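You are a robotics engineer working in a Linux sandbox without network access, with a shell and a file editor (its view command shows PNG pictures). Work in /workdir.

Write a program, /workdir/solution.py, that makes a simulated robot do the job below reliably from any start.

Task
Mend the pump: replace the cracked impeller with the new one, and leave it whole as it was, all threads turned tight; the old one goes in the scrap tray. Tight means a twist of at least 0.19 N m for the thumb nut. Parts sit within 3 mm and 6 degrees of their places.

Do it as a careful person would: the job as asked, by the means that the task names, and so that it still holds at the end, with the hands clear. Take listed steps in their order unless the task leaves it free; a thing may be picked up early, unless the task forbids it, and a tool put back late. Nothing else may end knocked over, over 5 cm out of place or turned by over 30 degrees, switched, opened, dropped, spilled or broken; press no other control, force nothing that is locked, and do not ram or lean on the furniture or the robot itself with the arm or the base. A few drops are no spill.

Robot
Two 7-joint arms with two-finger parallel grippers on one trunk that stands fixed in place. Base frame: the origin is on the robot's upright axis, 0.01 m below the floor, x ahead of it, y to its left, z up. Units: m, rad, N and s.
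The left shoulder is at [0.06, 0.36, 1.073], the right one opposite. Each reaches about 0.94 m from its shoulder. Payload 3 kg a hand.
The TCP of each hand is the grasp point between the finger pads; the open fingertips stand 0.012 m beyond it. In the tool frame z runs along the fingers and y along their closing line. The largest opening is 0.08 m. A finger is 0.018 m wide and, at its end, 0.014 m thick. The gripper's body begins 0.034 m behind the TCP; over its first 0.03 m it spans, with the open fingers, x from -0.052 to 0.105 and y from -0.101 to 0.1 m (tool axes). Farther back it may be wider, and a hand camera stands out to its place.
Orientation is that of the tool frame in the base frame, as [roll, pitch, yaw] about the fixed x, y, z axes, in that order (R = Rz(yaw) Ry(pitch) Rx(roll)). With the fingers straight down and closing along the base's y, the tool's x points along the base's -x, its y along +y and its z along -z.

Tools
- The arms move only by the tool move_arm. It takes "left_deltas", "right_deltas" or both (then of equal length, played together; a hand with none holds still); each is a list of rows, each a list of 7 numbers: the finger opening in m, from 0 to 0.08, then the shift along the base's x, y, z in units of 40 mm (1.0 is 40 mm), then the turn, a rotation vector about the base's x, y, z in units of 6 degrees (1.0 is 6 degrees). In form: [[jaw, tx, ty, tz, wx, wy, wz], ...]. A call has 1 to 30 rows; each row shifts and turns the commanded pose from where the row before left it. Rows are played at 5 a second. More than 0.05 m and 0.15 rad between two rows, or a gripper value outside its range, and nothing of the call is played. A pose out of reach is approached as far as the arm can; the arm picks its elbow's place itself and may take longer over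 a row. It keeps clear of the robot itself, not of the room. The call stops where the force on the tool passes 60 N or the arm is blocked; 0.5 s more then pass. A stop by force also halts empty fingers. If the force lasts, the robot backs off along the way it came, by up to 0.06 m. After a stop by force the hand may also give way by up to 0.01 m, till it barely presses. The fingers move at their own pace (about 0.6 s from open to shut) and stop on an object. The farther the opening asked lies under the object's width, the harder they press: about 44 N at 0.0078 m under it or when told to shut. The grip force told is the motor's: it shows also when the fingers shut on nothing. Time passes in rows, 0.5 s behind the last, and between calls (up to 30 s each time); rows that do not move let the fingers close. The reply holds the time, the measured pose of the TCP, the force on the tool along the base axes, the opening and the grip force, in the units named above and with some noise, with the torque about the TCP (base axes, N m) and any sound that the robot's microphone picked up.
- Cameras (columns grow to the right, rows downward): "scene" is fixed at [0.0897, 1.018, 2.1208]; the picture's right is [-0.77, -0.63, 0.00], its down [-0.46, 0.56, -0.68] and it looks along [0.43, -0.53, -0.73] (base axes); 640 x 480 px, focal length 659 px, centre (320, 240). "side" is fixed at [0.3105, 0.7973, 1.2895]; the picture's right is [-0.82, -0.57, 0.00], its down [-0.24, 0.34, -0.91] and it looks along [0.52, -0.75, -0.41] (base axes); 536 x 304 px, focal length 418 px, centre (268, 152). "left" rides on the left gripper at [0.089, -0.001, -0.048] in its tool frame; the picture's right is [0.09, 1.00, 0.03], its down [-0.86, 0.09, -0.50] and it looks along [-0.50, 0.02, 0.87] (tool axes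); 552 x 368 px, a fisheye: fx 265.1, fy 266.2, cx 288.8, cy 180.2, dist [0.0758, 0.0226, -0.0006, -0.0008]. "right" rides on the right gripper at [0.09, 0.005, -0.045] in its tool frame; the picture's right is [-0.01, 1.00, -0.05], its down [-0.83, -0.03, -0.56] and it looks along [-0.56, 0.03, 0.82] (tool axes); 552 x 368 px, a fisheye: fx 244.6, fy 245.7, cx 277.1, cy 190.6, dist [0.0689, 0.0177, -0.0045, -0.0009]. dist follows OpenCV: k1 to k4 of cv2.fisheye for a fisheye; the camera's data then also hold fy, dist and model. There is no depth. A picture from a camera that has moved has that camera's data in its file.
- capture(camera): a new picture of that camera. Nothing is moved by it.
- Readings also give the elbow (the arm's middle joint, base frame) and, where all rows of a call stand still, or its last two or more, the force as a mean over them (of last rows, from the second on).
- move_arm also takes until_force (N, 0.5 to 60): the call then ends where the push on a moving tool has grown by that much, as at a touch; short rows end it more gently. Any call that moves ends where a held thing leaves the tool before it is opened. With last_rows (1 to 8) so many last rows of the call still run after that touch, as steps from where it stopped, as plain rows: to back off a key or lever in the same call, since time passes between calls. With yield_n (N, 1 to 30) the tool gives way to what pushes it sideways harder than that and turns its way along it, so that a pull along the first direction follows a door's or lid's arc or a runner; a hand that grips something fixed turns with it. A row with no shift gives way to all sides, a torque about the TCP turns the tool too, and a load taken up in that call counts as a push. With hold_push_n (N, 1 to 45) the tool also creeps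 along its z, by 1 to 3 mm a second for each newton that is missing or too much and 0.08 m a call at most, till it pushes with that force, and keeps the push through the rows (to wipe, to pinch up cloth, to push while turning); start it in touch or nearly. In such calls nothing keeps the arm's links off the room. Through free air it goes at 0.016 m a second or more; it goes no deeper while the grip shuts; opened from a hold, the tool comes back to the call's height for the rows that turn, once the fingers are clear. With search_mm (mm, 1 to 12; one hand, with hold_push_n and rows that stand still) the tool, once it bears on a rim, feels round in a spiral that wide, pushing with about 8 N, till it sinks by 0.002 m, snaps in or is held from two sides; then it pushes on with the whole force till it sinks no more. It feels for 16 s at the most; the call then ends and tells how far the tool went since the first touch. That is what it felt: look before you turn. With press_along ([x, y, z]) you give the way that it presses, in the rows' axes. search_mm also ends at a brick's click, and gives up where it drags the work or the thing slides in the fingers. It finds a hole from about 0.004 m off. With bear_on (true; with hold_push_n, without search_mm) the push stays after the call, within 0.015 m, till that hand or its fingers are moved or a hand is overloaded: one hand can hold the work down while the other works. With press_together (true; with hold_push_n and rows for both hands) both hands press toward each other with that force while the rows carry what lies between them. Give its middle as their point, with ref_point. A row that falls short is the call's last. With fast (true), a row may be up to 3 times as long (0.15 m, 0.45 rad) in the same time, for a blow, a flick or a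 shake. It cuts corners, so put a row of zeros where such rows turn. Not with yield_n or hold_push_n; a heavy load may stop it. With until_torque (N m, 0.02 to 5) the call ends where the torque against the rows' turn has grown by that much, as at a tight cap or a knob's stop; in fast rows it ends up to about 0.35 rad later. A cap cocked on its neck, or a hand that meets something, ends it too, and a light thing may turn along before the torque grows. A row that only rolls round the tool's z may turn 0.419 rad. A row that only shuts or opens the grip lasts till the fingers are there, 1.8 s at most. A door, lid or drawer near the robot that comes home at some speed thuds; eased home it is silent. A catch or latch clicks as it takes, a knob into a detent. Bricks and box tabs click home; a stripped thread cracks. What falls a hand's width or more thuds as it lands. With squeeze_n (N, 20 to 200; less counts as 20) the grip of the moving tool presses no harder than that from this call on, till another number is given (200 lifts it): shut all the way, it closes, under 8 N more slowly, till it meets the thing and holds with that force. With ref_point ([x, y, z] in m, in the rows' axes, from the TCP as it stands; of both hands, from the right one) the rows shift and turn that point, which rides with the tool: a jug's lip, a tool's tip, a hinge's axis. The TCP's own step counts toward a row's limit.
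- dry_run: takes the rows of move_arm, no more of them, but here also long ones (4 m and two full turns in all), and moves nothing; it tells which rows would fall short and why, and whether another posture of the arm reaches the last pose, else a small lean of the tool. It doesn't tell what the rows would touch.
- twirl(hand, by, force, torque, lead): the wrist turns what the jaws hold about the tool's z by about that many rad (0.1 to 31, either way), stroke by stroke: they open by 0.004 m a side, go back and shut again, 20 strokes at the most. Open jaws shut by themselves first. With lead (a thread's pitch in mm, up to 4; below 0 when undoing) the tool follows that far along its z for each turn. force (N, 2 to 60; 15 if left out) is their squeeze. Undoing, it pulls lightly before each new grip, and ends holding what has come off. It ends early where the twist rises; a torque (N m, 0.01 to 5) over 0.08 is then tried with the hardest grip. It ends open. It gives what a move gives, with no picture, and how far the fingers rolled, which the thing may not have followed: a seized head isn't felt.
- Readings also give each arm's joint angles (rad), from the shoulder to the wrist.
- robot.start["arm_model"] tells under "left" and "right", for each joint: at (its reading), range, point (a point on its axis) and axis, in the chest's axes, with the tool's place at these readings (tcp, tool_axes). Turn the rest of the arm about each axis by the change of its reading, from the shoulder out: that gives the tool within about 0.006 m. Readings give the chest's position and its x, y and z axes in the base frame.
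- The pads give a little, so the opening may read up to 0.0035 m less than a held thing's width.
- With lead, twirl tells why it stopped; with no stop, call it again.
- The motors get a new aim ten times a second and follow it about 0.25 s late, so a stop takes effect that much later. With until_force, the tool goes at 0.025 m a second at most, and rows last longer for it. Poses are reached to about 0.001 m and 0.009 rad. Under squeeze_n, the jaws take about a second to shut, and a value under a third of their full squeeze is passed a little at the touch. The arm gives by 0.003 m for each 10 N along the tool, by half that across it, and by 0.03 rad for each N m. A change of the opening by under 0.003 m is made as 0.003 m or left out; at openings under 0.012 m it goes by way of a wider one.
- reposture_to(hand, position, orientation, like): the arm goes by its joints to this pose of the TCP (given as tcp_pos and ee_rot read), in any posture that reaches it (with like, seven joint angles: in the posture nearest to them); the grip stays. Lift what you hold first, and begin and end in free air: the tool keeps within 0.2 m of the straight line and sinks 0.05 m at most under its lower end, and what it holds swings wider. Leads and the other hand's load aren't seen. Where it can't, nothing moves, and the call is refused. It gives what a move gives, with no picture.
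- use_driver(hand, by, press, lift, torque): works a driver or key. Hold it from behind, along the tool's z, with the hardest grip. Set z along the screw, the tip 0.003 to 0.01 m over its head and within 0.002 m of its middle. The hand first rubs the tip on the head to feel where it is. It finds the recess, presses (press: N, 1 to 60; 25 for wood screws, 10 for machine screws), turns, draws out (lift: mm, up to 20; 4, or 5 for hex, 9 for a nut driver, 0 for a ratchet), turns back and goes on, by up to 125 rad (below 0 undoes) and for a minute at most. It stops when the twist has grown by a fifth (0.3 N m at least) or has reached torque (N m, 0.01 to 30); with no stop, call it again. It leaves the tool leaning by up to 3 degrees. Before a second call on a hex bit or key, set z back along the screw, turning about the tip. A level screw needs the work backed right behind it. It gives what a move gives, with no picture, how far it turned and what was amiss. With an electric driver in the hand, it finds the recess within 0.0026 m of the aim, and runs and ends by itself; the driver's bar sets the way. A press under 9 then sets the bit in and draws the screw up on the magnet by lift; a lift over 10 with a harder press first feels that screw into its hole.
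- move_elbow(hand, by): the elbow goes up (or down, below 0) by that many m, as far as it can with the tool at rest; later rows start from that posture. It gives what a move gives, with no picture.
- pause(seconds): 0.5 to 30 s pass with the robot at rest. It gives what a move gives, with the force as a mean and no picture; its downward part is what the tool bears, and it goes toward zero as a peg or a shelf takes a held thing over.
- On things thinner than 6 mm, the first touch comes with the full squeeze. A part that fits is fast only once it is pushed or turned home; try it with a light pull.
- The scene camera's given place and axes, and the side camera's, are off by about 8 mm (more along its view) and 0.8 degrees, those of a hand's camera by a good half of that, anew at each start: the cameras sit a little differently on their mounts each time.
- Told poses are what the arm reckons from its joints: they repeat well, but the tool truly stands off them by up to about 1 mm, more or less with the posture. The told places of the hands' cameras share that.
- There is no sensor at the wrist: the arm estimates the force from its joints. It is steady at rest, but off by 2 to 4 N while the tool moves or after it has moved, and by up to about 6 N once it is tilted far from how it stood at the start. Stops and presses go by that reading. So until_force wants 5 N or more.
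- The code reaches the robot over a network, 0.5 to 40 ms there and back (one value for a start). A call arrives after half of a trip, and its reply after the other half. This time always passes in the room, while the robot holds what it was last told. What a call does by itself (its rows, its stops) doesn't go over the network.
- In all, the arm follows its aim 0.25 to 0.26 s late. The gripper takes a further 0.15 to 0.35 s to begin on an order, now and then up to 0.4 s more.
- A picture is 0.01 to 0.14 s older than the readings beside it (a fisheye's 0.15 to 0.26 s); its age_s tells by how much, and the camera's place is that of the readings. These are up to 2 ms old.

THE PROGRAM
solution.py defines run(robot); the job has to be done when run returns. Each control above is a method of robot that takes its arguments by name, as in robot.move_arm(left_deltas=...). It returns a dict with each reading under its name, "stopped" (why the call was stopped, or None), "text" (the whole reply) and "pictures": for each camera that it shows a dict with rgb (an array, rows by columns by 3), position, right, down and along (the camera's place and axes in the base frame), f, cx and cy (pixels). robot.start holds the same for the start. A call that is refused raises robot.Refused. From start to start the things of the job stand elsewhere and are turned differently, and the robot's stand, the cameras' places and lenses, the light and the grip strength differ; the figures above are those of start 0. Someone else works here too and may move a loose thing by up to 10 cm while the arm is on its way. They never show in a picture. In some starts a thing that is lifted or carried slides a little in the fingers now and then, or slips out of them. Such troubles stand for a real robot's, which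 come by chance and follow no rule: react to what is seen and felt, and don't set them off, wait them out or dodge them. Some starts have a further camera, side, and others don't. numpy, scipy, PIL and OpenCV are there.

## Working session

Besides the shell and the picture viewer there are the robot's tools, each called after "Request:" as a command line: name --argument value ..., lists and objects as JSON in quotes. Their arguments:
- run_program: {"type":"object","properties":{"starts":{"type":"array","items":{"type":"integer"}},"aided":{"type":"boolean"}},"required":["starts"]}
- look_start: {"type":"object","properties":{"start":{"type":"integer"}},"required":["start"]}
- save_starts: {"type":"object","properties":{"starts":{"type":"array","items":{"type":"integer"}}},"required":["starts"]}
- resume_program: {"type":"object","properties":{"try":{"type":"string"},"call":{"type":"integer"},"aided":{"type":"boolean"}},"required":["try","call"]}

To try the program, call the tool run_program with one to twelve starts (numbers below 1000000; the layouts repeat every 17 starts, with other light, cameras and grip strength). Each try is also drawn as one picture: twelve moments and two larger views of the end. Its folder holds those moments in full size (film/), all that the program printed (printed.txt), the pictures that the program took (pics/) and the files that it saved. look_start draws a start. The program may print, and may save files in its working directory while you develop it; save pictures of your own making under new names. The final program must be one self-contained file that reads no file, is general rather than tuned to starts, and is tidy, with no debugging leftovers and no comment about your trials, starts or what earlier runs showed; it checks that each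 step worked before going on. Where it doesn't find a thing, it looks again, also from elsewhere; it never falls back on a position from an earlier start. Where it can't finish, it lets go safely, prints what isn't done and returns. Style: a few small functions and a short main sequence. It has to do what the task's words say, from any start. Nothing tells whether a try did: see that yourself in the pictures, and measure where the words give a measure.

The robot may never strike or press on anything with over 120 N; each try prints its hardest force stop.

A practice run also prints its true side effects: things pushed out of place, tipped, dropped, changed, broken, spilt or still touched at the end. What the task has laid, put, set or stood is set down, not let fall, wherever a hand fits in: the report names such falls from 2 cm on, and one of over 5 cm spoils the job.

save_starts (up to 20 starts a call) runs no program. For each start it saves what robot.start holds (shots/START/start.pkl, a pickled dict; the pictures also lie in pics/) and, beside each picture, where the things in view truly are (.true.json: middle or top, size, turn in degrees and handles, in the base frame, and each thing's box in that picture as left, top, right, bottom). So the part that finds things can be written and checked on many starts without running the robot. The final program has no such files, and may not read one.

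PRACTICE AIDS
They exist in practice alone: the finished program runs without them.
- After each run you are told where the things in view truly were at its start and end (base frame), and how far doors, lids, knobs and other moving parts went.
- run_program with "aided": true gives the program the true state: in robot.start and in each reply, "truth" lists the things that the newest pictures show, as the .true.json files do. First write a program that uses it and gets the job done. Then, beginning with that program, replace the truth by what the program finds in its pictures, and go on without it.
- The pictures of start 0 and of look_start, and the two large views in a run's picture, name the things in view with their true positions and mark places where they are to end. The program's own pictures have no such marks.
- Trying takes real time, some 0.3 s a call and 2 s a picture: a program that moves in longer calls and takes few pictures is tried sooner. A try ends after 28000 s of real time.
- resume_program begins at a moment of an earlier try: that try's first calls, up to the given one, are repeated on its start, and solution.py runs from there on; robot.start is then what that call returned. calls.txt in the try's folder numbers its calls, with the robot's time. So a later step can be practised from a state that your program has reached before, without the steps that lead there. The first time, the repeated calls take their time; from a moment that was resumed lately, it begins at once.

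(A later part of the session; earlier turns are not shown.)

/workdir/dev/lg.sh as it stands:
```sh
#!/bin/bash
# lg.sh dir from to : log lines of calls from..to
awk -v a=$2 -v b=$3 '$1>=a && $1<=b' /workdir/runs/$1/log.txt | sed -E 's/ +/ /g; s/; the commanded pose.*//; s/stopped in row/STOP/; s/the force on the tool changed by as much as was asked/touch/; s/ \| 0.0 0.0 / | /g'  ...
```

View /workdir/start0/pics/000_scene.png

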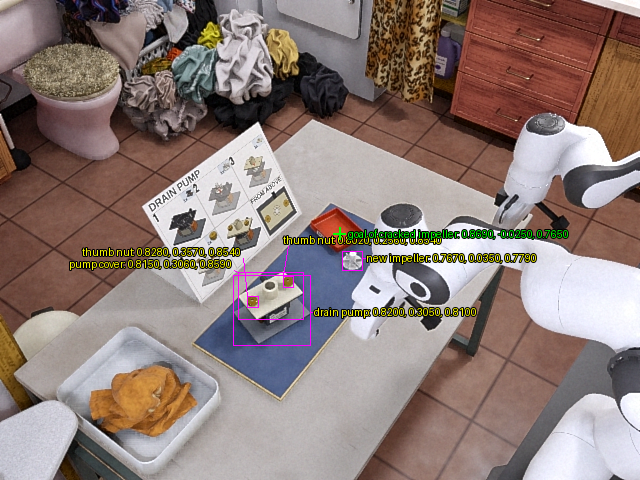

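```bash
cd /workdir; dev/lg.sh 012_start1 150 376 150 | grep -v "look_at_pump\|recognised" | head -260
```

```text
 150 387.2 . l 13 [707.1 276.2 959.0] F [ 0.3 0.8 -1.5] Tz -0.11 w 80.0 0.1 
 151 387.2 fit (v25) [699.6 269.9 877.6 | -51.6] d [-0.6 -0.1 0.0] L 0.91
 151 387.2 fit (v25) [699.8 269.7 857.5 | -51.6] d [0.2 -0.2 -0.1] L 0.65
 152 389.6 . l 6 [698.9 269.9 921.4] F [ 0.2 0.2 -1.8] Tz 0.05 w 25.6 0.1 
 152 389.6 close_on left cracked impeller [699.8 269.7 891.1 | 38.4]
 153 390.6 . l 2 [698.8 269.8 921.4] F [ 0.3 0.1 -1.7] Tz 0.05 w 25.6 0.0 
 154 391.5 . l 2 [699.5 269.4 920.8] F [-0.7 0.3 -0.2] Tz 0.07 w 25.6 0.0 
 155 392.4 . l 2 [700.2 269.5 920.8] F [0.1 0. 0. ] Tz 0.13 w 25.6 0.0 
 156 393.4 . l 2 [700.2 269.6 920.8] F [ 0.3 0. -0.2] Tz 0.13 w 25.6 0.0 
 157 394.3 . l 2 [699.9 269.5 922.1] F [0.2 0.4 0. ] Tz 0.13 w 25.6 0.1 
 158 398.2 . l 17 until_f=6 [699.7 270.4 891.5] F [-0.6 0.4 0.3] Tz 0.17 w 25.6 0.0 
 158 398.2 lower left 0.8911 0 -> 0.0003907
 159 399.1 . l 2 [699.1 269.8 890.9] F [-0.6 0. 0.9] Tz 0.08 w 25.6 0.1 
 160 400.1 . l 2 [699.2 269.8 892.0] F [-0.7 -0.1 0.3] Tz 0.11 w 25.6 0.0 
 161 401.0 . l 2 [700.5 269.6 890.6] F [ 0.6 -0.2 0.2] Tz 0.21 w 25.6 0.1 
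 162 401.9 . l 2 [699.7 269.3 891.2] F [ 0.5 0.2 -0.2] Tz 0.2 w 25.6 0.0 
 163 402.8 . l 2 [699.8 269.5 891.3] F [-0.1 0.7 -0.7] Tz 0.07 w 25.6 0.1 
 164 404.0 . l 1 squeeze=200 [699.8 269.5 891.3] F [ 0.1 0.5 -0.2] Tz 0.07 w 16.3 47.9 
 165 405.7 . l 6 [700.0 269.8 917.3] F [ 0.2 0. -1.5] Tz -0.01 w 16.3 48.2 
 165 405.7 check_hold left
 166 405.7 TRUE cracked impeller [700. 270. 901.] foot 0.883 yaw -52.0 tilt 0
 166 405.7 fit (v26) [699.3 269.6 883.6 | 0.1 0.0 -51.6] d [-0.7 -0.4 0.1] L 0.57
 166 405.7 locate left scrap tray
 167 409.3 . l 14 [747.9 52.1 959.3] F [-0.4 -0.6 -2.6] Tz -0.07 w 16.6 48.1 
 168 409.3 TRUE cracked impeller [748. 52. 942.] foot 0.924 yaw -120.0 tilt 0
 168 409.3 sightings scrap tray v27 (([749.5 51.3 798.3 | 4.1] 0.9542))
 168 409.3 set_down left ([749.5 51.3 802.3 | 4.1] [750.7 35.7 802.3 | 4.1] [748.4 67.0 802.3 | 4.1] [742.6 50.9 802.3 | 4.1])
 169 411.5 . l 8 [749.0 50.8 875.8] F [-1.4 -0.2 -2.1] Tz 0.08 w 16.6 47.9 
 169 411.5 check_hold left
 170 411.5 TRUE cracked impeller [749. 51. 859.] foot 0.841 yaw -123.0 tilt 0
 170 411.5 fit (v28) [747.8 51.7 841.9 | -0.0 -0.1 -116.2] d [-0.8 0.3 -0.2] L 0.59
 171 416.9 . l 29 until_f=6 [749.7 50.8 837.4] F [-1.2 -0.7 -1.6] Tz 0.03 w 16.6 48.2 STOP 24 (left hand): touch
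 171 416.9 lower left 0.836 0.014 -> 0.001438
 172 418.0 . l 1 squeeze=200 [749.7 50.8 837.4] F [-1.4 -0.7 -2. ] Tz 0.04 w 31.6 0.1 
 173 419.5 . l 5 [749.5 50.9 866.8] F [-0.6 0.4 -2.3] Tz 0.13 w 31.6 0.0 
 173 419.5 mount new impeller [-0.0 -0.0 -20.1]
 173 419.5 put_on new impeller [-0.0 -0.0 -20.1]
 173 419.5 locate left new impeller
 174 422.0 . l 10 [648.8 66.3 958.9] F [ 0. 1.3 -2.1] Tz 0.18 w 31.6 0.1 
 175 422.0 TRUE cracked impeller [750. 51. 820.] foot 0.802 yaw -123.0 tilt 0
 175 422.0 fit (v29) [650.2 66.0 798.5 | -0.2 0.2 -0.5] d [1.0 -0.0 -0.2] L 0.78
 175 422.0 fetch new impeller (left)
 175 422.0 way new impeller (left) -> (left 0)
 175 422.0 way new impeller (left) -> (left 0)
 175 422.0 pick_up new impeller left 0
 175 422.0 locate left new impeller
 176 424.5 . l 6 [650.2 65.6 958.7] F [-0.7 0.9 -2.5] Tz 0.06 w 80.0 0.0 
 177 424.5 fit (v30) [649.8 66.0 798.8 | -0.3 0.2 -0.8] d [-0.4 0.0 0.3] L 0.77
 178 428.1 . l 12 [649.2 65.9 867.4] F [-1.3 1.5 -1.6] Tz 0.31 w 35.5 0.0 
 179 428.1 fit (v30 v31) [649.9 66.1 798.4 | -0.1 -0.0 -0.6] d [0.1 0.0 -0.5] L 0.75
 179 428.1 close_on left new impeller [649.9 66.1 832.0 | -0.1 -0.0 -60.6]
 180 429.2 . l 2 [649.3 66.0 867.7] F [-1.1 1.5 -1.8] Tz 0.31 w 35.5 0.0 
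 181 430.1 . l 2 [650.2 66.1 866.6] F [-0.4 1.1 -2.4] Tz 0.28 w 35.5 0.1 
 182 431.0 . l 2 [650.1 66.1 868.0] F [-0.6 1.4 -2.7] Tz 0.11 w 35.5 0.0 
 183 435.4 . l 19 until_f=6 [650.2 66.7 832.1] F [-1.4 1.2 -1. ] Tz 0.16 w 35.5 0.2 
 183 435.4 lower left 0.832 0 -> 6.093e-05
 184 436.3 . l 2 [649.5 66.4 831.9] F [-0.8 1.1 -2.3] Tz 0.1 w 35.5 0.1 
 185 437.2 . l 2 [649.5 66.5 831.7] F [-0.8 1.1 -2.1] Tz 0.1 w 35.5 0.1 
 186 438.1 . l 2 [649.9 66.1 831.9] F [-1.1 0.1 -2.1] Tz 0.09 w 35.5 0.1 
 187 439.3 . l 1 squeeze=200 [649.9 66.0 831.9] F [-1.2 0.2 -1.8] Tz 0.09 w 16.3 47.6 
 188 440.6 . l 4 [649.9 65.7 844.3] F [-0.6 1. -3.1] Tz 0.06 w 16.3 47.6 
 188 440.6 check_hold left
 189 440.6 TRUE new impeller [650. 66. 829.] foot 0.811 yaw 11.0 tilt 0
 189 440.6 fit (v32) [650.0 65.9 811.3 | 0.1 -0.0 -0.6] d [0.0 0.1 0.6] L 0.58
 190 445.4 . l 21 [706.6 276.0 958.5] F [-1.6 -1.5 -1.2] Tz 0.12 w 16.6 48.4 
 191 445.4 TRUE new impeller [707. 276. 943.] foot 0.925 yaw 105.0 tilt 0
 191 445.4 fit (v33) [699.6 269.8 877.6 | -51.6] d [-0.0 -0.1 0.0] L 0.85
 191 445.4 check_hold left
 192 445.4 fit (v34) [706.1 275.6 925.8 | -0.0 -0.1 98.1] d [-0.5 -0.4 0.3] L 0.57
 192 445.4 insert left new impeller [699.6 269.8 857.5 | 98.1] 0.0187
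 193 447.4 . l 6 [699.8 269.8 913.7] F [-0.2 -0.9 -1.7] Tz 0.14 w 16.6 48.4 
 194 448.3 . l 2 [699.7 269.8 913.6] F [-0.1 -1. -1.5] Tz 0.12 w 16.6 48.1 
 195 449.2 . l 2 [700.5 271.2 913.6] F [-0.5 0.3 -1.8] Tz 0.12 w 16.6 48.2 
 196 450.1 . l 2 [700.0 269.9 913.7] F [-0.9 0.5 -0.9] Tz 0.06 w 16.6 48.3 
 197 452.2 . l 16 until_f=6 [700.3 269.8 904.9] F [-0.2 0.1 -0.8] Tz 0.21 w 16.6 47.6 STOP 8 (left hand): touch
 198 453.4 . l 11 until_f=6 [700.2 269.5 904.7] F [-0.4 0.4 -0.8] Tz 0.17 w 16.6 48.3 STOP 3 (left hand): touch
 198 453.4 lower left 0.8902 0.004 -> 0.01451
 199 457.2 . l 3 hold_pu=8 search_=3 [699.9 269.5 890.5] F [-0.5 1.6 -0.9] Tz 0.08 w 16.6 47.7 the left tool went since the first touch: [-0.0003, 0.0
 200 458.4 . l 4 until_f=6 [700.0 269.4 890.5] F [-0.3 1.3 -1.4] Tz 0.08 w 16.6 48.3 STOP 3 (left hand): touch
 200 458.4 lower left 0.8902 0.004 -> 0.0003144
 201 459.3 . l 1 squeeze=200 [699.9 269.5 890.4] F [-0.3 1.6 -1.3] Tz 0.08 w 31.6 0.1 
 202 460.8 . l 5 [699.9 269.6 920.2] F [-0.7 1.3 -2.3] Tz 0.04 w 31.6 0.0 
 202 460.8 seen_seated new impeller
 203 462.5 . l 6 [707.5 276.1 958.8] F [-0.2 0.9 0.2] Tz 0.09 w 80.0 0.0 
 204 462.5 TRUE new impeller [700. 270. 875.] foot 0.857 yaw 105.0 tilt 0
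 204 462.5 fit (v35) [699.7 269.7 877.6 | -51.6] d [0.1 -0.1 0.0] L 0.87
 204 462.5 fit (v35) [700.1 269.7 857.5 | -51.6] d [0.4 0.0 -0.0] L 0.59
 204 462.5 mount cover [0.0 0.0 0.0]
 204 462.5 put_on cover [0.0 0.0 0.0]
 204 462.5 locate left cover
 205 465.8 . l 13 [461.4 265.3 958.8] F [ 0.4 1.2 -0.6] Tz 0.03 w 80.0 0.1 
 206 465.8 fit (v36) [461.2 265.5 787.7 | 0.2 0.1 -110.1] d [0.2 0.1 -0.1] L 0.87
 206 465.8 fetch cover (left)
 206 465.8 way cover (left) -> (left 0)
 206 465.8 way cover (left) -> (left 0)
 206 465.8 pick_up cover left 0
 206 465.8 locate left cover
 207 467.6 . l 6 [461.5 265.3 958.8] F [ 0.3 1.2 -0.9] Tz 0.03 w 80.0 0.0 
 208 467.6 fit (v37) [461.0 265.5 787.8 | 0.2 0.1 -110.1] d [-0.2 0.0 0.1] L 0.87
 209 470.2 . l 8 [461.4 265.0 852.1] F [-0.1 0.7 -0.9] Tz 0.12 w 57.0 0.1 
 210 470.2 fit (v37 v38) [460.6 265.6 788.1 | 0.1 -0.0 -110.1] d [-0.4 0.1 0.3] L 0.80
 210 470.2 close_on left cover [460.6 265.6 818.2 | 0.1 -0.0 -20.1]
 211 471.3 . l 2 [461.5 265.0 852.3] F [ 0. 0.6 -0.5] Tz 0.12 w 57.0 0.1 
 212 472.2 . l 2 [460.0 266.4 852.8] F [-0.5 1.3 -1.4] Tz 0.14 w 57.0 0.2 
 213 473.1 . l 2 [460.5 265.4 852.9] F [-0.4 1. -1.6] Tz 0.17 w 57.0 0.0 
 214 477.5 . l 19 until_f=6 [461.0 265.3 818.5] F [-0.9 -1.1 -0.9] Tz 0.06 w 57.0 0.0 
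 214 477.5 lower left 0.8182 0 -> 0.0002844
 215 478.4 . l 2 [460.9 265.3 818.5] F [-0.6 -1.1 -1. ] Tz 0.06 w 57.0 0.0 
 216 479.3 . l 2 [460.4 266.3 817.5] F [ 0.3 -0.8 -0.6] Tz 0.05 w 57.0 0.1 
 217 480.3 . l 2 [460.9 265.2 818.4] F [-0.5 -0.9 -1.9] Tz 0.14 w 57.0 0.0 
 218 481.2 . l 2 [460.8 265.1 818.5] F [-0.4 -1.2 -0.9] Tz 0.12 w 57.0 0.1 
 219 482.1 . l 2 [460.5 266.3 817.2] F [ 0.4 0.3 -0.1] Tz 0.12 w 57.0 0.1 
 220 483.7 . l 1 squeeze=200 [460.5 266.3 817.4] F [ 0.3 -0.4 -0.3] Tz 0.14 w 38.4 48.4 
 221 485.1 . l 4 [460.1 266.4 829.7] F [ 0.5 0.7 -1.8] Tz 0.17 w 38.4 48.2 
 221 485.1 check_hold left
 222 485.1 TRUE pump cover [460. 266. 820.] foot 0.801 yaw -110.0 tilt 0
 222 485.1 fit (v39) [460.0 266.5 801.3 | 0.0 -0.2 -110.0] d [-0.2 0.8 0.9] L 0.88
 223 488.9 . l 16 [707.4 275.9 958.5] F [ 0.5 -0.2 -1.6] Tz 0.22 w 38.4 47.9 
 224 488.9 TRUE pump cover [707. 276. 949.] foot 0.93 yaw -52.0 tilt 0
 224 488.9 fit (v40) [699.6 269.9 877.6 | -51.6] d [-0.1 0.2 0.0] L 0.79
 224 488.9 check_hold left
 225 488.9 fit (v41) [707.3 276.1 930.5 | 0.1 -0.0 -51.8] d [-0.0 0.3 0.3] L 0.84
 225 488.9 insert left cover [699.6 269.9 877.6 | -51.6] 0.0187
 226 490.6 . l 5 [699.7 269.8 929.1] F [-1. -0.4 -0.6] Tz 0.3 w 38.4 47.7 
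 227 494.2 . l 15 until_f=6 [700.3 269.5 906.2] F [-0.3 -0.2 -2.3] Tz 0.33 w 38.4 48.6 STOP 15 (left hand): touch
 227 494.2 lower left 0.9057 0.004 -> 0.0005284
 228 495.3 . l 1 squeeze=200 [700.4 269.5 906.2] F [-0.3 -0.3 -1.9] Tz 0.33 w 52.4 0.0 
 229 496.8 . l 5 [700.0 270.0 935.8] F [-0.2 1.2 -1.7] Tz 0.1 w 52.4 0.0 
 229 496.8 seen_seated cover
 230 498.6 . l 6 [707.4 275.8 958.9] F [ 0.9 1. -3. ] Tz 0.25 w 80.0 0.1 
 231 498.6 TRUE pump cover [700. 270. 896.] foot 0.877 yaw -52.0 tilt 0
 231 498.6 fit (v42) [700.5 269.8 877.6 | -51.7] d [0.9 -0.2 0.0] L 0.89
 231 498.6 fit (v42) [700.4 269.7 877.8 | -51.7] d [-0.1 -0.0 0.1] L 0.89
 231 498.6 mount nut [-52.3 0.0 5.9]
 231 498.6 put_on nut [-52.3 0.0 5.9]
 231 498.6 locate left nut
 232 501.2 . l 10 [591.0 385.5 959.0] F [ 0.8 2.2 -1.4] Tz 0.1 w 80.0 0.0 
 233 501.2 fit (v43) [591.9 385.3 797.5 | 0.1 0.6 -95.1] d [1.1 0.1 -0.6] L 0.90
 233 501.2 fetch nut (left)
 233 501.2 way nut (left) -> (left 0)
 233 501.2 way nut (left) -> (left 0)
 233 501.2 pick_up nut left 0
 233 501.2 locate left nut
 234 503.1 . l 6 [592.1 385.7 958.7] F [ 0.1 2.2 -1.6] Tz 0.11 w 80.0 0.0 
 235 503.1 fit (v44) [591.9 385.3 797.3 | -0.1 0.9 -95.2] d [-0.0 -0.0 -0.2] L 0.92
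 236 507.1 . l 15 [592.5 385.6 848.2] F [-0.2 1.5 -0.6] Tz 0.15 w 43.9 0.1 
 237 507.1 fit (v44 v45) [591.7 385.3 797.7 | -0.5 0.5 -95.7] d [-0.2 -0.0 0.4] L 0.92
 237 507.1 close_on left nut [591.9 385.4 813.8 | -0.5 0.5 -50.7]
 238 508.1 . l 2 [592.5 385.7 848.2] F [-0.5 0.4 -0.5] Tz 0.16 w 43.9 0.1 
 239 509.0 . l 2 [591.5 385.2 848.2] F [ 0.4 0.6 -0.4] Tz 0.15 w 43.9 0.1 
 240 510.0 . l 2 [591.5 385.1 848.2] F [-0.1 0.4 -0.8] Tz 0.16 w 43.9 0.0 
 241 510.9 . l 2 [592.8 385.6 848.2] F [-1.2 -0.2 -1.3] Tz 0.18 w 43.9 0.0 
 242 511.8 . l 2 [591.7 385.2 848.2] F [-1.2 -0.8 -1.5] Tz 0.14 w 43.9 0.1 
 243 516.1 . l 19 until_f=6 [591.8 385.7 814.0] F [-0.4 -0.1 0. ] Tz 0.07 w 43.9 0.0 
 243 516.1 lower left 0.8138 0 -> 0.0002409
 244 517.1 . l 2 [591.8 385.7 814.0] F [-0.1 0.1 -0.1] Tz 0.07 w 43.9 0.1 
 245 518.9 . l 1 squeeze=200 [592.3 385.7 813.9] F [-0.6 -0.1 -0.3] Tz 0.09 w 24.6 48.7 
 246 520.2 . l 4 [592.1 385.7 825.3] F [ 0.8 0.9 -0.9] Tz 0.06 w 24.6 48.2 
 246 520.2 check_hold left
 247 520.2 TRUE thumb nut [592. 386. 818.] foot 0.81 yaw -76.0 tilt 0
 247 520.2 fit (v46) [592.5 385.1 809.5 | -0.7 0.4 -95.6] d [1.0 -0.2 0.4] L 0.84
 248 523.9 . l 15 [678.0 310.2 959.2] F [-1.4 0.8 -2.1] Tz 0.12 w 24.6 48.1 
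 249 523.9 TRUE thumb nut [677. 310. 952.] foot 0.943 yaw -30.0 tilt 1
 249 523.9 fit (v47) [700.4 270.0 877.6 | -51.7] d [-0.1 0.3 0.0] L 0.80
 249 523.9 check_hold left
 250 523.9 fit (v48) [678.7 310.3 943.6 | 0.1 -0.4 -49.6] d [-0.1 0.0 0.2] L 0.75
 250 523.9 fit (v47) [667.7 310.9 883.6 | -51.7] d [-0.3 -0.2 0.0] L 0.00
 250 523.9 insert left nut [667.7 310.9 889.6 | -49.6] 0.007
 251 525.8 . l 6 [667.3 310.9 916.9] F [ 0.8 -1. -0.4] Tz 0.19 w 24.6 47.6 
 252 528.2 . l 10 until_f=6 [667.3 310.7 905.1] F [0.6 0.3 0.2] Tz 0.04 w 24.6 47.8 STOP 10 (left hand): touch
 252 528.2 lower left 0.9051 0.004 -> -4.708e-05
 253 531.6 . l 14 [666.9 310.4 904.9] F [-2.8 0.1 -2.1] Tz 0.29 w 24.6 47.8 
 253 531.6 screw_tight left nut [667.8 310.7 905.6 | -51.7] 0.006
 254 542.1 . l 30 squeeze=30 [667.0 309.7 905.1] F [-1.8 -3.4 0.5] Tz 0.11 w 24.8 27.9 
 255 552.8 . l 30 squeeze=30 [667.0 310.1 903.7] F [-2. -1.5 -2.7] Tz 0.11 w 24.4 28.1 
 256 563.5 . l 30 squeeze=30 [667.0 309.7 903.3] F [-2.6 -1.5 -0.3] Tz 0.11 w 24.8 28.0 
 257 573.7 . l 30 squeeze=30 [666.9 309.6 902.1] F [-3.5 -1.7 -0.8] Tz 0.09 w 24.4 28.6 
 258 583.4 . l 30 squeeze=30 [667.2 310.5 901.5] F [-3.7 -1.3 -0.5] Tz 0.07 w 24.8 27.2 
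 259 594.4 . l 30 squeeze=30 [667.2 309.7 900.6] F [-1.8 -2.4 0.2] Tz 0.16 w 24.6 28.4 
 260 604.8 . l 30 squeeze=30 [666.9 309.7 900.0] F [-3.7 -3.6 -0.3] Tz 0.14 w 24.8 28.0 
 261 608.1 . l 6 squeeze=200 [668.0 310.8 900.0] F [-1.8 0.3 -1.6] Tz 0.05 w 24.6 47.5 
 262 608.8 . l 1 [668.0 310.6 900.0] F [ 0. 1.3 -0.1] Tz -0.01 w 24.6 48.2 
 263 609.6 . l 1 [667.9 310.5 900.0] F [ 0. -0.1 -0.9] Tz 0.28 w 24.6 47.8 
 264 610.3 . l 1 [667.9 310.4 900.0] F [-1.2 -1. -1.2] Tz 0.08 w 24.6 48.0 
 265 611.0 . l 1 [667.9 310.2 900.0] F [-1.7 -1.2 -0.1] Tz 0.09 w 24.6 48.4 
 266 611.7 . l 1 [667.8 310.1 899.9] F [-1. -2.5 0.1] Tz 0.18 w 24.6 47.9 
 267 612.5 . l 1 [667.6 310.1 899.9] F [-0.2 -2.3 -0.2] Tz 0.17 w 24.6 48.1 
 268 613.2 . l 1 [667.5 310.0 899.9] F [-2. -2.1 -1.3] Tz 0.29 w 24.6 48.1 
 269 613.9 . l 1 [667.4 310.0 899.9] F [-2.3 -2.7 0.3] Tz 0.19 w 24.6 48.2 
 270 614.6 . l 1 [667.2 310.0 899.8] F [-2.6 -1.7 -1. ] Tz 0.01 w 24.6 47.8 
 271 615.4 . l 1 [667.1 310.0 899.8] F [-3.6 -1.4 -0.1] Tz 0.07 w 24.6 48.0 
 272 617.9 . l 6 squeeze=200 [668.3 310.6 899.9] F [ 0.2 1.3 -2.2] Tz 0.04 w 24.6 47.7 
 273 618.6 . l 1 [668.3 310.4 899.9] F [-1. 0.2 -1.9] Tz 0.09 w 24.6 47.9 
 274 619.3 . l 1 [668.2 310.2 899.9] F [ 1.2 -3. -1.7] Tz 0.15 w 24.6 48.0 
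 275 620.1 . l 1 [668.0 310.2 899.8] F [ 1.7 -2.5 -2. ] Tz 0.13 w 24.6 47.6 
 276 620.8 . l 1 [667.9 310.1 899.8] F [ 1.1 -3.9 -0.2] Tz -0.07 w 24.6 47.8 
 277 621.5 . l 1 [667.7 309.9 899.8] F [-0.9 -2.3 -1.4] Tz 0.09 w 24.6 48.0 
 278 622.2 . l 1 [667.5 309.8 899.8] F [-2. -3.3 -1. ] Tz 0.06 w 24.6 47.5 
 279 623.0 . l 1 [667.6 309.7 899.7] F [-2. -3.5 0. ] Tz 0.08 w 24.6 48.1 
 280 623.7 . l 1 [667.4 309.6 899.6] F [-2.8 -1.9 1.4] Tz 0.22 w 24.6 47.9 
 281 624.4 . l 1 [667.2 309.6 899.6] F [-2.5 -2.1 0.7] Tz 0.14 w 24.6 47.9 
 282 625.1 . l 1 [666.9 309.6 899.8] F [-1.2 -2.1 0.4] Tz 0.12 w 24.6 47.7 
 283 627.9 . l 6 squeeze=200 [668.3 310.7 899.2] F [ 0.3 -0.5 0.2] Tz 0.02 w 24.6 47.9 
 284 628.6 . l 1 [668.2 310.5 899.1] F [-1.6 0.3 -1.5] Tz 0.04 w 24.6 48.0 
 285 629.3 . l 1 [668.2 310.4 899.1] F [-1.9 1.1 -0.3] Tz 0.07 w 24.6 47.7 
 286 630.0 . l 1 [668.1 310.2 899.1] F [ 0. -2.1 -0.5] Tz 0.19 w 24.6 47.5 
 287 630.8 . l 1 [668.3 310.0 899.2] F [ 1.1 -2.2 -1.7] Tz 0.14 w 24.6 48.2 
 288 631.5 . l 1 [668.1 309.9 899.1] F [ 0.9 -3.2 0.7] Tz 0.21 w 24.6 47.7 
 289 632.2 . l 1 [667.9 309.8 899.1] F [ 0.3 -3.5 0.9] Tz 0.08 w 24.6 48.2 
 290 632.9 . l 1 [667.8 309.8 899.1] F [-1.3 -3.6 -0.3] Tz 0.14 w 24.6 48.1 
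 291 633.7 . l 1 [667.4 309.5 898.9] F [-0.4 -3.3 -0.1] Tz 0.19 w 24.6 47.4 
 292 634.4 . l 1 [667.3 309.6 898.9] F [-2.3 -1.4 -1.6] Tz 0.26 w 24.6 47.9 
 293 635.1 . l 1 [667.4 310.0 898.9] F [-3.6 -2.3 -0.4] Tz 0.59 w 24.6 48.0 
 294 638.5 . l 6 squeeze=200 [668.0 311.1 898.9] F [ 0.3 3.1 -0.1] Tz 0.36 w 24.4 48.5 
 295 639.2 . l 1 [668.0 311.0 898.9] F [-0.6 1.8 -0.8] Tz 0.51 w 24.4 48.1 
 296 639.9 . l 1 [668.1 310.9 898.9] F [-1.9 0.7 1.4] Tz 0.18 w 24.8 48.0 
 297 640.6 . l 1 [668.1 310.8 898.9] F [-1.2 0.3 -0.8] Tz 0.08 w 24.4 47.7 
 298 641.4 . l 1 [668.2 310.6 899.4] F [-0.6 0. 0.9] Tz 0.59 w 24.1 48.0 
 299 642.1 . l 1 [668.3 310.6 899.6] F [ 0.5 -0.3 2.3] Tz 0.7 w 24.3 47.6 
 300 642.8 . l 1 [668.3 310.4 899.6] F [ 0. -0.2 2.1] Tz 0.47 w 24.6 48.3 
 301 643.5 . l 1 [668.1 310.3 899.6] F [ 0.8 -0.2 0.8] Tz 0.25 w 24.1 47.8 
 302 644.4 . l 1 [667.9 310.5 899.6] F [1.6 1. 1.3] Tz 0.62 w 24.1 48.1 
 303 645.5 . l 1 squeeze=200 [667.9 310.6 898.5] F [ 0.5 1.2 -1.6] Tz -0.01 w 33.1 0.0 
 304 647.0 . l 5 [668.2 310.6 929.2] F [ 0.7 0.5 -2. ] Tz 0.02 w 33.1 0.2 
 304 647.0 seen_seated nut
 305 650.7 . l 16 [678.4 310.2 958.8] F [-1.7 1.2 -2.5] Tz 0.18 w 79.6 0.0 
 306 650.7 TRUE thumb nut [667. 312. 891.] foot 0.883 yaw 119.0 tilt 0
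 306 650.7 TRUE thumb nut [622. 156. 806.] foot 0.798 yaw 10.0 tilt 0
 306 650.7 fit (v49) [700.5 270.5 877.6 | -51.5] d [0.1 0.4 0.0] L 0.81
 306 650.7 fit (v49) [667.6 311.4 883.5 | -51.5] d [-0.4 -0.1 -0.0] L 0.87
 306 650.7 mount nut [52.3 0.0 5.9]
 306 650.7 put_on nut [52.3 0.0 5.9]
 306 650.7 locate left nut
 307 653.4 . l 10 [622.3 155.6 959.2] F [-0.5 2. -0.3] Tz 0.09 w 79.6 0.1 
 308 653.4 fit (v50) [622.4 155.9 797.9 | -0.4 0.5 -5.7] d [0.4 0.3 -0.4] L 0.92
 308 653.4 fetch nut (left)
 308 653.4 way nut (left) -> (left 0)
 308 653.4 way nut (left) -> (left 0)
 308 653.4 pick_up nut left 0
 308 653.4 locate left nut
 309 655.2 . l 6 [622.3 155.7 959.1] F [-0.5 1.9 -0.7] Tz 0.1 w 79.6 0.0 
 310 655.2 fit (v51) [622.4 155.6 797.6 | -0.6 0.9 -5.6] d [-0.0 -0.3 -0.3] L 0.92
 311 659.3 . l 15 [622.8 156.0 848.0] F [-0.8 1.6 -1.4] Tz 0.21 w 43.7 0.1 
 312 659.3 fit (v51 v52) [622.0 155.8 798.5 | -0.4 0.1 -5.6] d [-0.4 0.3 0.9] L 0.89
 312 659.3 close_on left nut [622.0 156.0 814.5 | -0.4 0.1 39.4]
 313 660.3 . l 2 [622.7 156.3 848.1] F [-0.5 0.3 -1.8] Tz 0.25 w 43.7 0.1 
 314 661.2 . l 2 [621.8 156.0 848.1] F [ 0. 0.6 -1.5] Tz 0.19 w 43.7 0.0 
 315 665.6 . l 19 until_f=6 [621.9 155.7 814.2] F [-0.2 0.6 -0.5] Tz 0.19 w 43.7 0.0 
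 315 665.6 lower left 0.8145 0 -> -0.0003367
 316 666.5 . l 2 [621.9 155.7 814.3] F [-0.2 1. -0.2] Tz 0.2 w 43.7 0.0 
 317 668.3 . l 1 squeeze=200 [621.8 155.8 814.3] F [-0.2 0.8 -0.1] Tz 0.21 w 24.6 47.6 
 318 669.6 . l 4 [622.3 156.2 826.2] F [ 0.3 0.2 -1.5] Tz 0.04 w 24.6 47.9 
 318 669.6 check_hold left
 319 669.6 TRUE thumb nut [623. 157. 818.] foot 0.81 yaw 10.0 tilt 0
 319 669.6 fit (v53) [622.8 156.4 810.7 | -0.4 -0.1 -5.6] d [0.3 0.2 0.3] L 0.82
 320 673.0 . l 14 [743.0 228.7 958.4] F [-0.4 -0.5 -0.5] Tz 0.02 w 24.6 48.2 
 321 673.0 TRUE thumb nut [743. 229. 950.] foot 0.942 yaw -34.0 tilt 1
 321 673.0 fit (v54) [700.6 270.6 877.6 | -51.3] d [0.1 0.1 0.0] L 0.84
 321 673.0 check_hold left
 322 673.0 TRUE thumb nut [667. 312. 891.] foot 0.883 yaw 119.0 tilt 0
```

```bash
cd /workdir && dev/lg.sh 012_start2 122 142 190 | grep -v "look_at_pump\|recognised"; echo ......; dev/lg.sh 012_start2 178 204 190 | grep -v "look_at_pump\|recognised"; echo .....; dev/lg.sh 012_start2 219 230 190
```

```text
 122 333.1 . l 6 [799.1 263.2 926.5] F [1.1 0.7 0.6] Tz 0.22 w 44.1 0.0 
 122 333.1 close_on left cover [799.6 262.9 896.9 | -28.2]
 123 334.1 . l 2 [799.2 263.4 926.7] F [1.4 1. 0.6] Tz 0.24 w 44.1 0.0 
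 124 335.0 . l 2 [799.7 263.0 927.0] F [-1. -0.3 0.8] Tz 0.22 w 44.1 0.0 
 125 338.9 . l 17 until_f=6 [800.1 263.3 897.3] F [-0.4 0.4 0.6] Tz 0.25 w 44.1 0.0 
 125 338.9 lower left 0.8969 0 -> 0.0003822
 126 339.9 . l 2 [800.1 263.1 897.5] F [-0.4 0.3 1.3] Tz 0.29 w 44.1 0.1 
 127 340.8 . l 2 [799.1 263.4 896.3] F [-1. 1. -0.2] Tz 0.38 w 44.1 0.1 
 128 341.8 . l 2 [799.1 263.4 896.2] F [-1. 1. -0.3] Tz 0.37 w 44.1 0.0 
 129 342.7 . l 2 [799.6 262.2 897.3] F [-2.6 1.3 0.9] Tz 0.44 w 44.1 0.2 
 130 343.6 . l 2 [799.9 263.1 897.3] F [-0.9 0.1 0.5] Tz 0.25 w 44.1 0.1 
 131 345.6 . l 1 squeeze=200 [799.9 263.2 897.3] F [-0.7 -0.9 0.8] Tz 0.26 w 36.0 60.1 
 132 347.4 . l 6 [799.6 263.3 923.5] F [-1.7 0.8 -0.2] Tz 0.31 w 36.0 60.1 
 132 347.4 check_hold left
 133 347.4 TRUE pump cover [799. 263. 912.] foot 0.893 yaw -118.0 tilt 0
 133 347.4 fit (v24) [799.2 263.4 893.2 | 0.0 0.1 -118.2] d [-0.0 0.4 0.2] L 0.78
 133 347.4 free_places cover (left) -> ([584.5 289.9 777.7 | -78.3] [554.5 269.9 777.7 | -78.3] [574.5 329.9 777.7 | -78.3] [524.5 249.9 777.7 | -78.3])
 133 347.4 set_down left ([584.5 289.9 777.7 | -78.3] [554.5 269.9 777.7 | -78.3] [574.5 329.9 777.7 | -78.3] [524.5 249.9 777.7 | -78.3])
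 134 350.8 . l 14 [584.7 290.2 847.6] F [-0.5 -1. 0.3] Tz 0.46 w 36.0 0.0 
 134 350.8 check_hold left
 135 350.8 TRUE pump cover [585. 287. 798.] foot 0.778 yaw -94.0 tilt 1
 135 350.8 fit (v25) [583.7 290.8 817.1 | 0.2 -0.0 -94.0] d [-0.6 0.5 -0.3] L 0.12
 135 350.8 !! TROUBLE the cover sits badly in the fingers
 135 350.8 free_hands 
 135 350.8 free_places cover (left) -> ([584.5 289.9 777.7 | -78.3] [554.5 269.9 777.7 | -78.3] [574.5 329.9 777.7 | -78.3] [524.5 249.9 777.7 | -78.3])
 135 350.8 set_down left ([584.5 289.9 777.7 | -78.3] [554.5 269.9 777.7 | -78.3] [574.5 329.9 777.7 | -78.3] [524.5 249.9 777.7 | -78.3])
 136 351.4 . l 10 [584.9 289.8 855.9] F [-0.7 1.3 -1.2] Tz 0.34 w 0.0 45.8 STOP 1 (left hand): the held thing left the tool
 136 351.4 !! TROUBLE the left arm was stopped on its way
 136 351.4 free_places cover (left) -> ([584.5 289.9 777.7 | -78.3] [554.5 269.9 777.7 | -78.3] [574.5 329.9 777.7 | -78.3] [524.5 249.9 777.7 | -78.3])
 136 351.4 set_down left ([554.5 269.9 777.7 | -78.3] [574.5 329.9 777.7 | -78.3] [524.5 249.9 777.7 | -78.3])
 137 354.2 . l 11 [554.9 270.1 847.7] F [-0.9 -0.3 0.6] Tz 0.13 w 0.0 46.5 
 137 354.2 check_hold left
 137 354.2 !! TROUBLE the cover slipped out
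 138 355.3 . l 1 squeeze=200 [554.9 270.2 847.7] F [-0.9 -0.3 0.5] Tz 0.13 w 8.1 0.1 
 139 358.1 . l 11 [554.6 270.2 938.2] F [-0.2 0.3 0.2] Tz 0.26 w 8.1 0.0 
 140 358.8 . r 1 squeeze=200 [419.6 -480.1 1162.0] F [ 0.4 -0.5 -1.3] Tz -0.11 w 80.0 0.0 
 141 359.7 . r 2 [419.6 -480.1 1162.0] F [ 0.5 -0.5 -1.4] Tz -0.11 w 80.0 0.0 
 141 359.7 put_aside cover
 141 359.7 locate left cover
 142 359.7 sightings cover v26 (([585.7 286.2 776.6 | -93.3] 0.7566) ([933.6 127.6 784.2 | -35.0] 0.3514))
......
 178 418.4 TRUE cracked impeller [814. 73. 934.] foot 0.9 yaw -55.0 tilt 33
 178 418.4 sightings scrap tray v34 (([907.2 37.8 787.7 | 25.9] 0.4588))
 179 418.4 sightings scrap tray v35 (([907.4 37.4 787.7 | 25.9] 0.4565))
 180 420.3 . l 6 [805.3 76.9 947.9] F [-1.1 1.2 -0.2] Tz 0.32 w 15.4 59.8 
 181 420.3 sightings scrap tray v36 (([907.2 37.8 787.7 | 25.9] 0.4584))
 182 424.0 . l 15 [600.0 239.7 1162.6] F [ 0.2 0.1 -0.7] Tz 0.22 w 15.4 59.5 
 183 424.0 TRUE cracked impeller [ 609. 240. 1149.] foot 1.115 yaw -34.0 tilt 33
 183 424.0 sightings scrap tray v37 (([906.5 38.9 787.7 | 26.6] 0.9867))
 184 427.7 . l 15 [805.8 77.7 947.6] F [-1.2 1.4 -0.3] Tz 0.21 w 15.4 60.2 
 185 427.7 sightings scrap tray v38 (([906.9 38.1 787.7 | 26.6] 0.462))
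 186 431.5 . l 16 [560.4 -59.9 1162.4] F [ 0. -0.8 0.7] Tz 0.34 w 15.4 60.1 
 187 431.5 TRUE cracked impeller [ 569. -62. 1149.] foot 1.115 yaw -45.0 tilt 33
 187 431.5 sightings scrap tray v39 (([906.6 36.5 787.7 | 26.0] 0.9625))
 188 435.4 . l 16 [805.2 75.5 948.1] F [0.4 0.1 1.2] Tz 0.28 w 15.4 59.8 
 189 435.4 sightings scrap tray v40 (([907.3 38.3 787.7 | 26.6] 0.4601))
 190 438.8 . l 14 [739.8 259.9 1162.8] F [0.9 0.5 1. ] Tz 0.23 w 15.4 59.8 
 191 438.8 TRUE cracked impeller [ 745. 253. 1150.] foot 1.115 yaw -86.0 tilt 34
 191 438.8 sightings scrap tray v41 (([902.7 50.5 787.7 | -63.4] 0.8464))
 192 442.2 . l 14 [808.4 84.9 948.1] F [-1.4 -0.5 -0.6] Tz 0.21 w 15.4 60.2 
 193 442.2 TRUE cracked impeller [817. 82. 934.] foot 0.9 yaw -54.0 tilt 33
 193 442.2 sightings scrap tray v42 (([906.9 38.1 787.7 | 26.6] 0.473))
 194 446.3 . l 17 [460.3 159.7 1162.8] F [0.1 0.1 0.4] Tz 0.31 w 15.4 59.9 
 195 446.3 TRUE cracked impeller [ 469. 160. 1150.] foot 1.115 yaw -34.0 tilt 33
 195 446.3 sightings scrap tray v43 
 196 449.6 . l 13 [610.0 -59.6 1163.5] F [-0.7 0.1 0.9] Tz 0.21 w 15.4 59.6 
 197 449.6 TRUE cracked impeller [ 616. -53. 1150.] foot 1.116 yaw 18.0 tilt 33
 197 449.6 sightings scrap tray v44 (([907.6 35.8 787.7 | 26.0] 0.9621))
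 198 453.2 . l 15 [804.6 75.4 947.6] F [-3. 0.8 0.2] Tz 0.27 w 15.4 60.5 
 199 453.2 TRUE cracked impeller [813. 72. 934.] foot 0.9 yaw -55.0 tilt 33
 199 453.2 sightings scrap tray v45 (([906.9 38.1 787.7 | 26.6] 0.4648))
 199 453.2 !! TROUBLE the scrap tray can't be found
 199 453.2 free_hands 
 199 453.2 free_places cracked impeller (left) -> ([754.5 129.9 787.7 | -78.3] [744.5 89.9 787.7 | -78.3] [554.5 149.9 777.7 | -78.3] [784.5 109.9 787.7 | -78.3])
 199 453.2 set_down left ([754.5 129.9 787.7 | -78.3] [744.5 89.9 787.7 | -78.3] [554.5 149.9 777.7 | -78.3] [784.5 109.9 787.7 | -78.3])
 200 456.7 . l 20 [752.2 88.7 939.4] F [ 1.9 -0.7 0.1] Tz 0.57 w 0.0 46.1 heard: thud / STOP 14 (left hand): the held thing left the tool
 200 456.7 !! TROUBLE the left arm was stopped on its way
 200 456.7 free_places cracked impeller (left) -> ([754.5 129.9 787.7 | -78.3] [744.5 89.9 787.7 | -78.3] [554.5 149.9 777.7 | -78.3] [784.5 109.9 787.7 | -78.3])
 200 456.7 set_down left ([744.5 89.9 787.7 | -78.3] [554.5 149.9 777.7 | -78.3] [784.5 109.9 787.7 | -78.3])
 201 459.0 . l 9 [744.9 90.7 861.8] F [ 0.5 -0.4 0.3] Tz 0.19 w 0.0 46.0 
 201 459.0 check_hold left
 201 459.0 !! TROUBLE the cracked impeller slipped out
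 202 460.1 . l 1 squeeze=200 [744.9 90.6 862.0] F [ 0.5 -0.5 0.3] Tz 0.18 w 8.1 0.1 
 203 462.5 . l 9 [745.4 90.5 938.2] F [-0.1 -0.5 -0.2] Tz 0.3 w 8.1 0.0 
 204 463.2 . r 1 squeeze=200 [419.5 -480.0 1162.0] F [-0.6 0.2 -2. ] Tz -0.23 w 80.0 0.0 
.....
 219 491.5 . l 22 [805.3 77.1 947.5] F [-0.7 0.9 1.2] Tz 0.26 w 15.4 60.3 
 220 491.5 TRUE cracked impeller [814. 74. 934.] foot 0.904 yaw -16.0 tilt 33
 220 491.5 sightings scrap tray v51 (([907.5 37.9 787.7 | 25.9] 0.4509))
 220 491.5 recognised scrap tray [906.9 38.1 787.7 | 26.6] (v51) -> False
 221 491.5 sightings scrap tray v52 (([907.4 37.9 787.7 | 25.8] 0.4505))
 222 493.4 . l 6 [805.3 77.1 947.5] F [-0.7 0.9 1.2] Tz 0.25 w 15.4 59.6 
 223 493.4 sightings scrap tray v53 (([907.3 37.9 787.7 | 25.9] 0.4495))
 223 493.4 recognised scrap tray [907.4 37.9 787.7 | 25.8] (v53) -> False
 224 497.1 . l 15 [599.9 239.7 1162.5] F [ 0.2 0.5 -0.3] Tz 0.35 w 15.4 59.8 
 225 497.1 TRUE cracked impeller [ 609. 240. 1149.] foot 1.119 yaw 5.0 tilt 33
 225 497.1 sightings scrap tray v54 (([906.5 38.9 787.7 | 26.6] 0.9859))
 226 500.7 . l 15 [806.0 77.4 947.5] F [ 0.5 -0.9 0.6] Tz 0.2 w 15.4 60.2 
 227 500.7 sightings scrap tray v55 (([906.5 37.7 787.7 | 25.9] 0.4499))
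 227 500.7 recognised scrap tray [906.5 38.9 787.7 | 26.6] (v55) -> False
 228 503.5 . l 16 [625.2 -24.0 1106.1] F [-0.7 -0.4 0.1] Tz 0.36 w 0.0 40.4 heard: thud / STOP 11 (left hand): the held thing left the tool
 228 503.5 !! TROUBLE the left arm was stopped on its way
 228 503.5 free_hands 
 228 503.5 free_places cracked impeller (left) -> ([754.5 129.9 787.7 | -78.3] [744.5 89.9 787.7 | -78.3] [554.5 149.9 777.7 | -78.3] [784.5 109.9 787.7 | -78.3])
 228 503.5 set_down left ([754.5 129.9 787.7 | -78.3] [744.5 89.9 787.7 | -78.3] [554.5 149.9 777.7 | -78.3] [784.5 109.9 787.7 | -78.3])
 229 508.3 . l 21 [754.9 130.7 862.0] F [ 0.4 -0.2 -0.4] Tz 0.4 w 0.0 40.7 
 229 508.3 check_hold left
 229 508.3 !! TROUBLE the cracked impeller slipped out
 230 509.9 . l 1 squeeze=200 [755.0 130.7 862.0] F [ 0.4 -0.1 -0.5] Tz 0.39 w 8.1 0.0 
```

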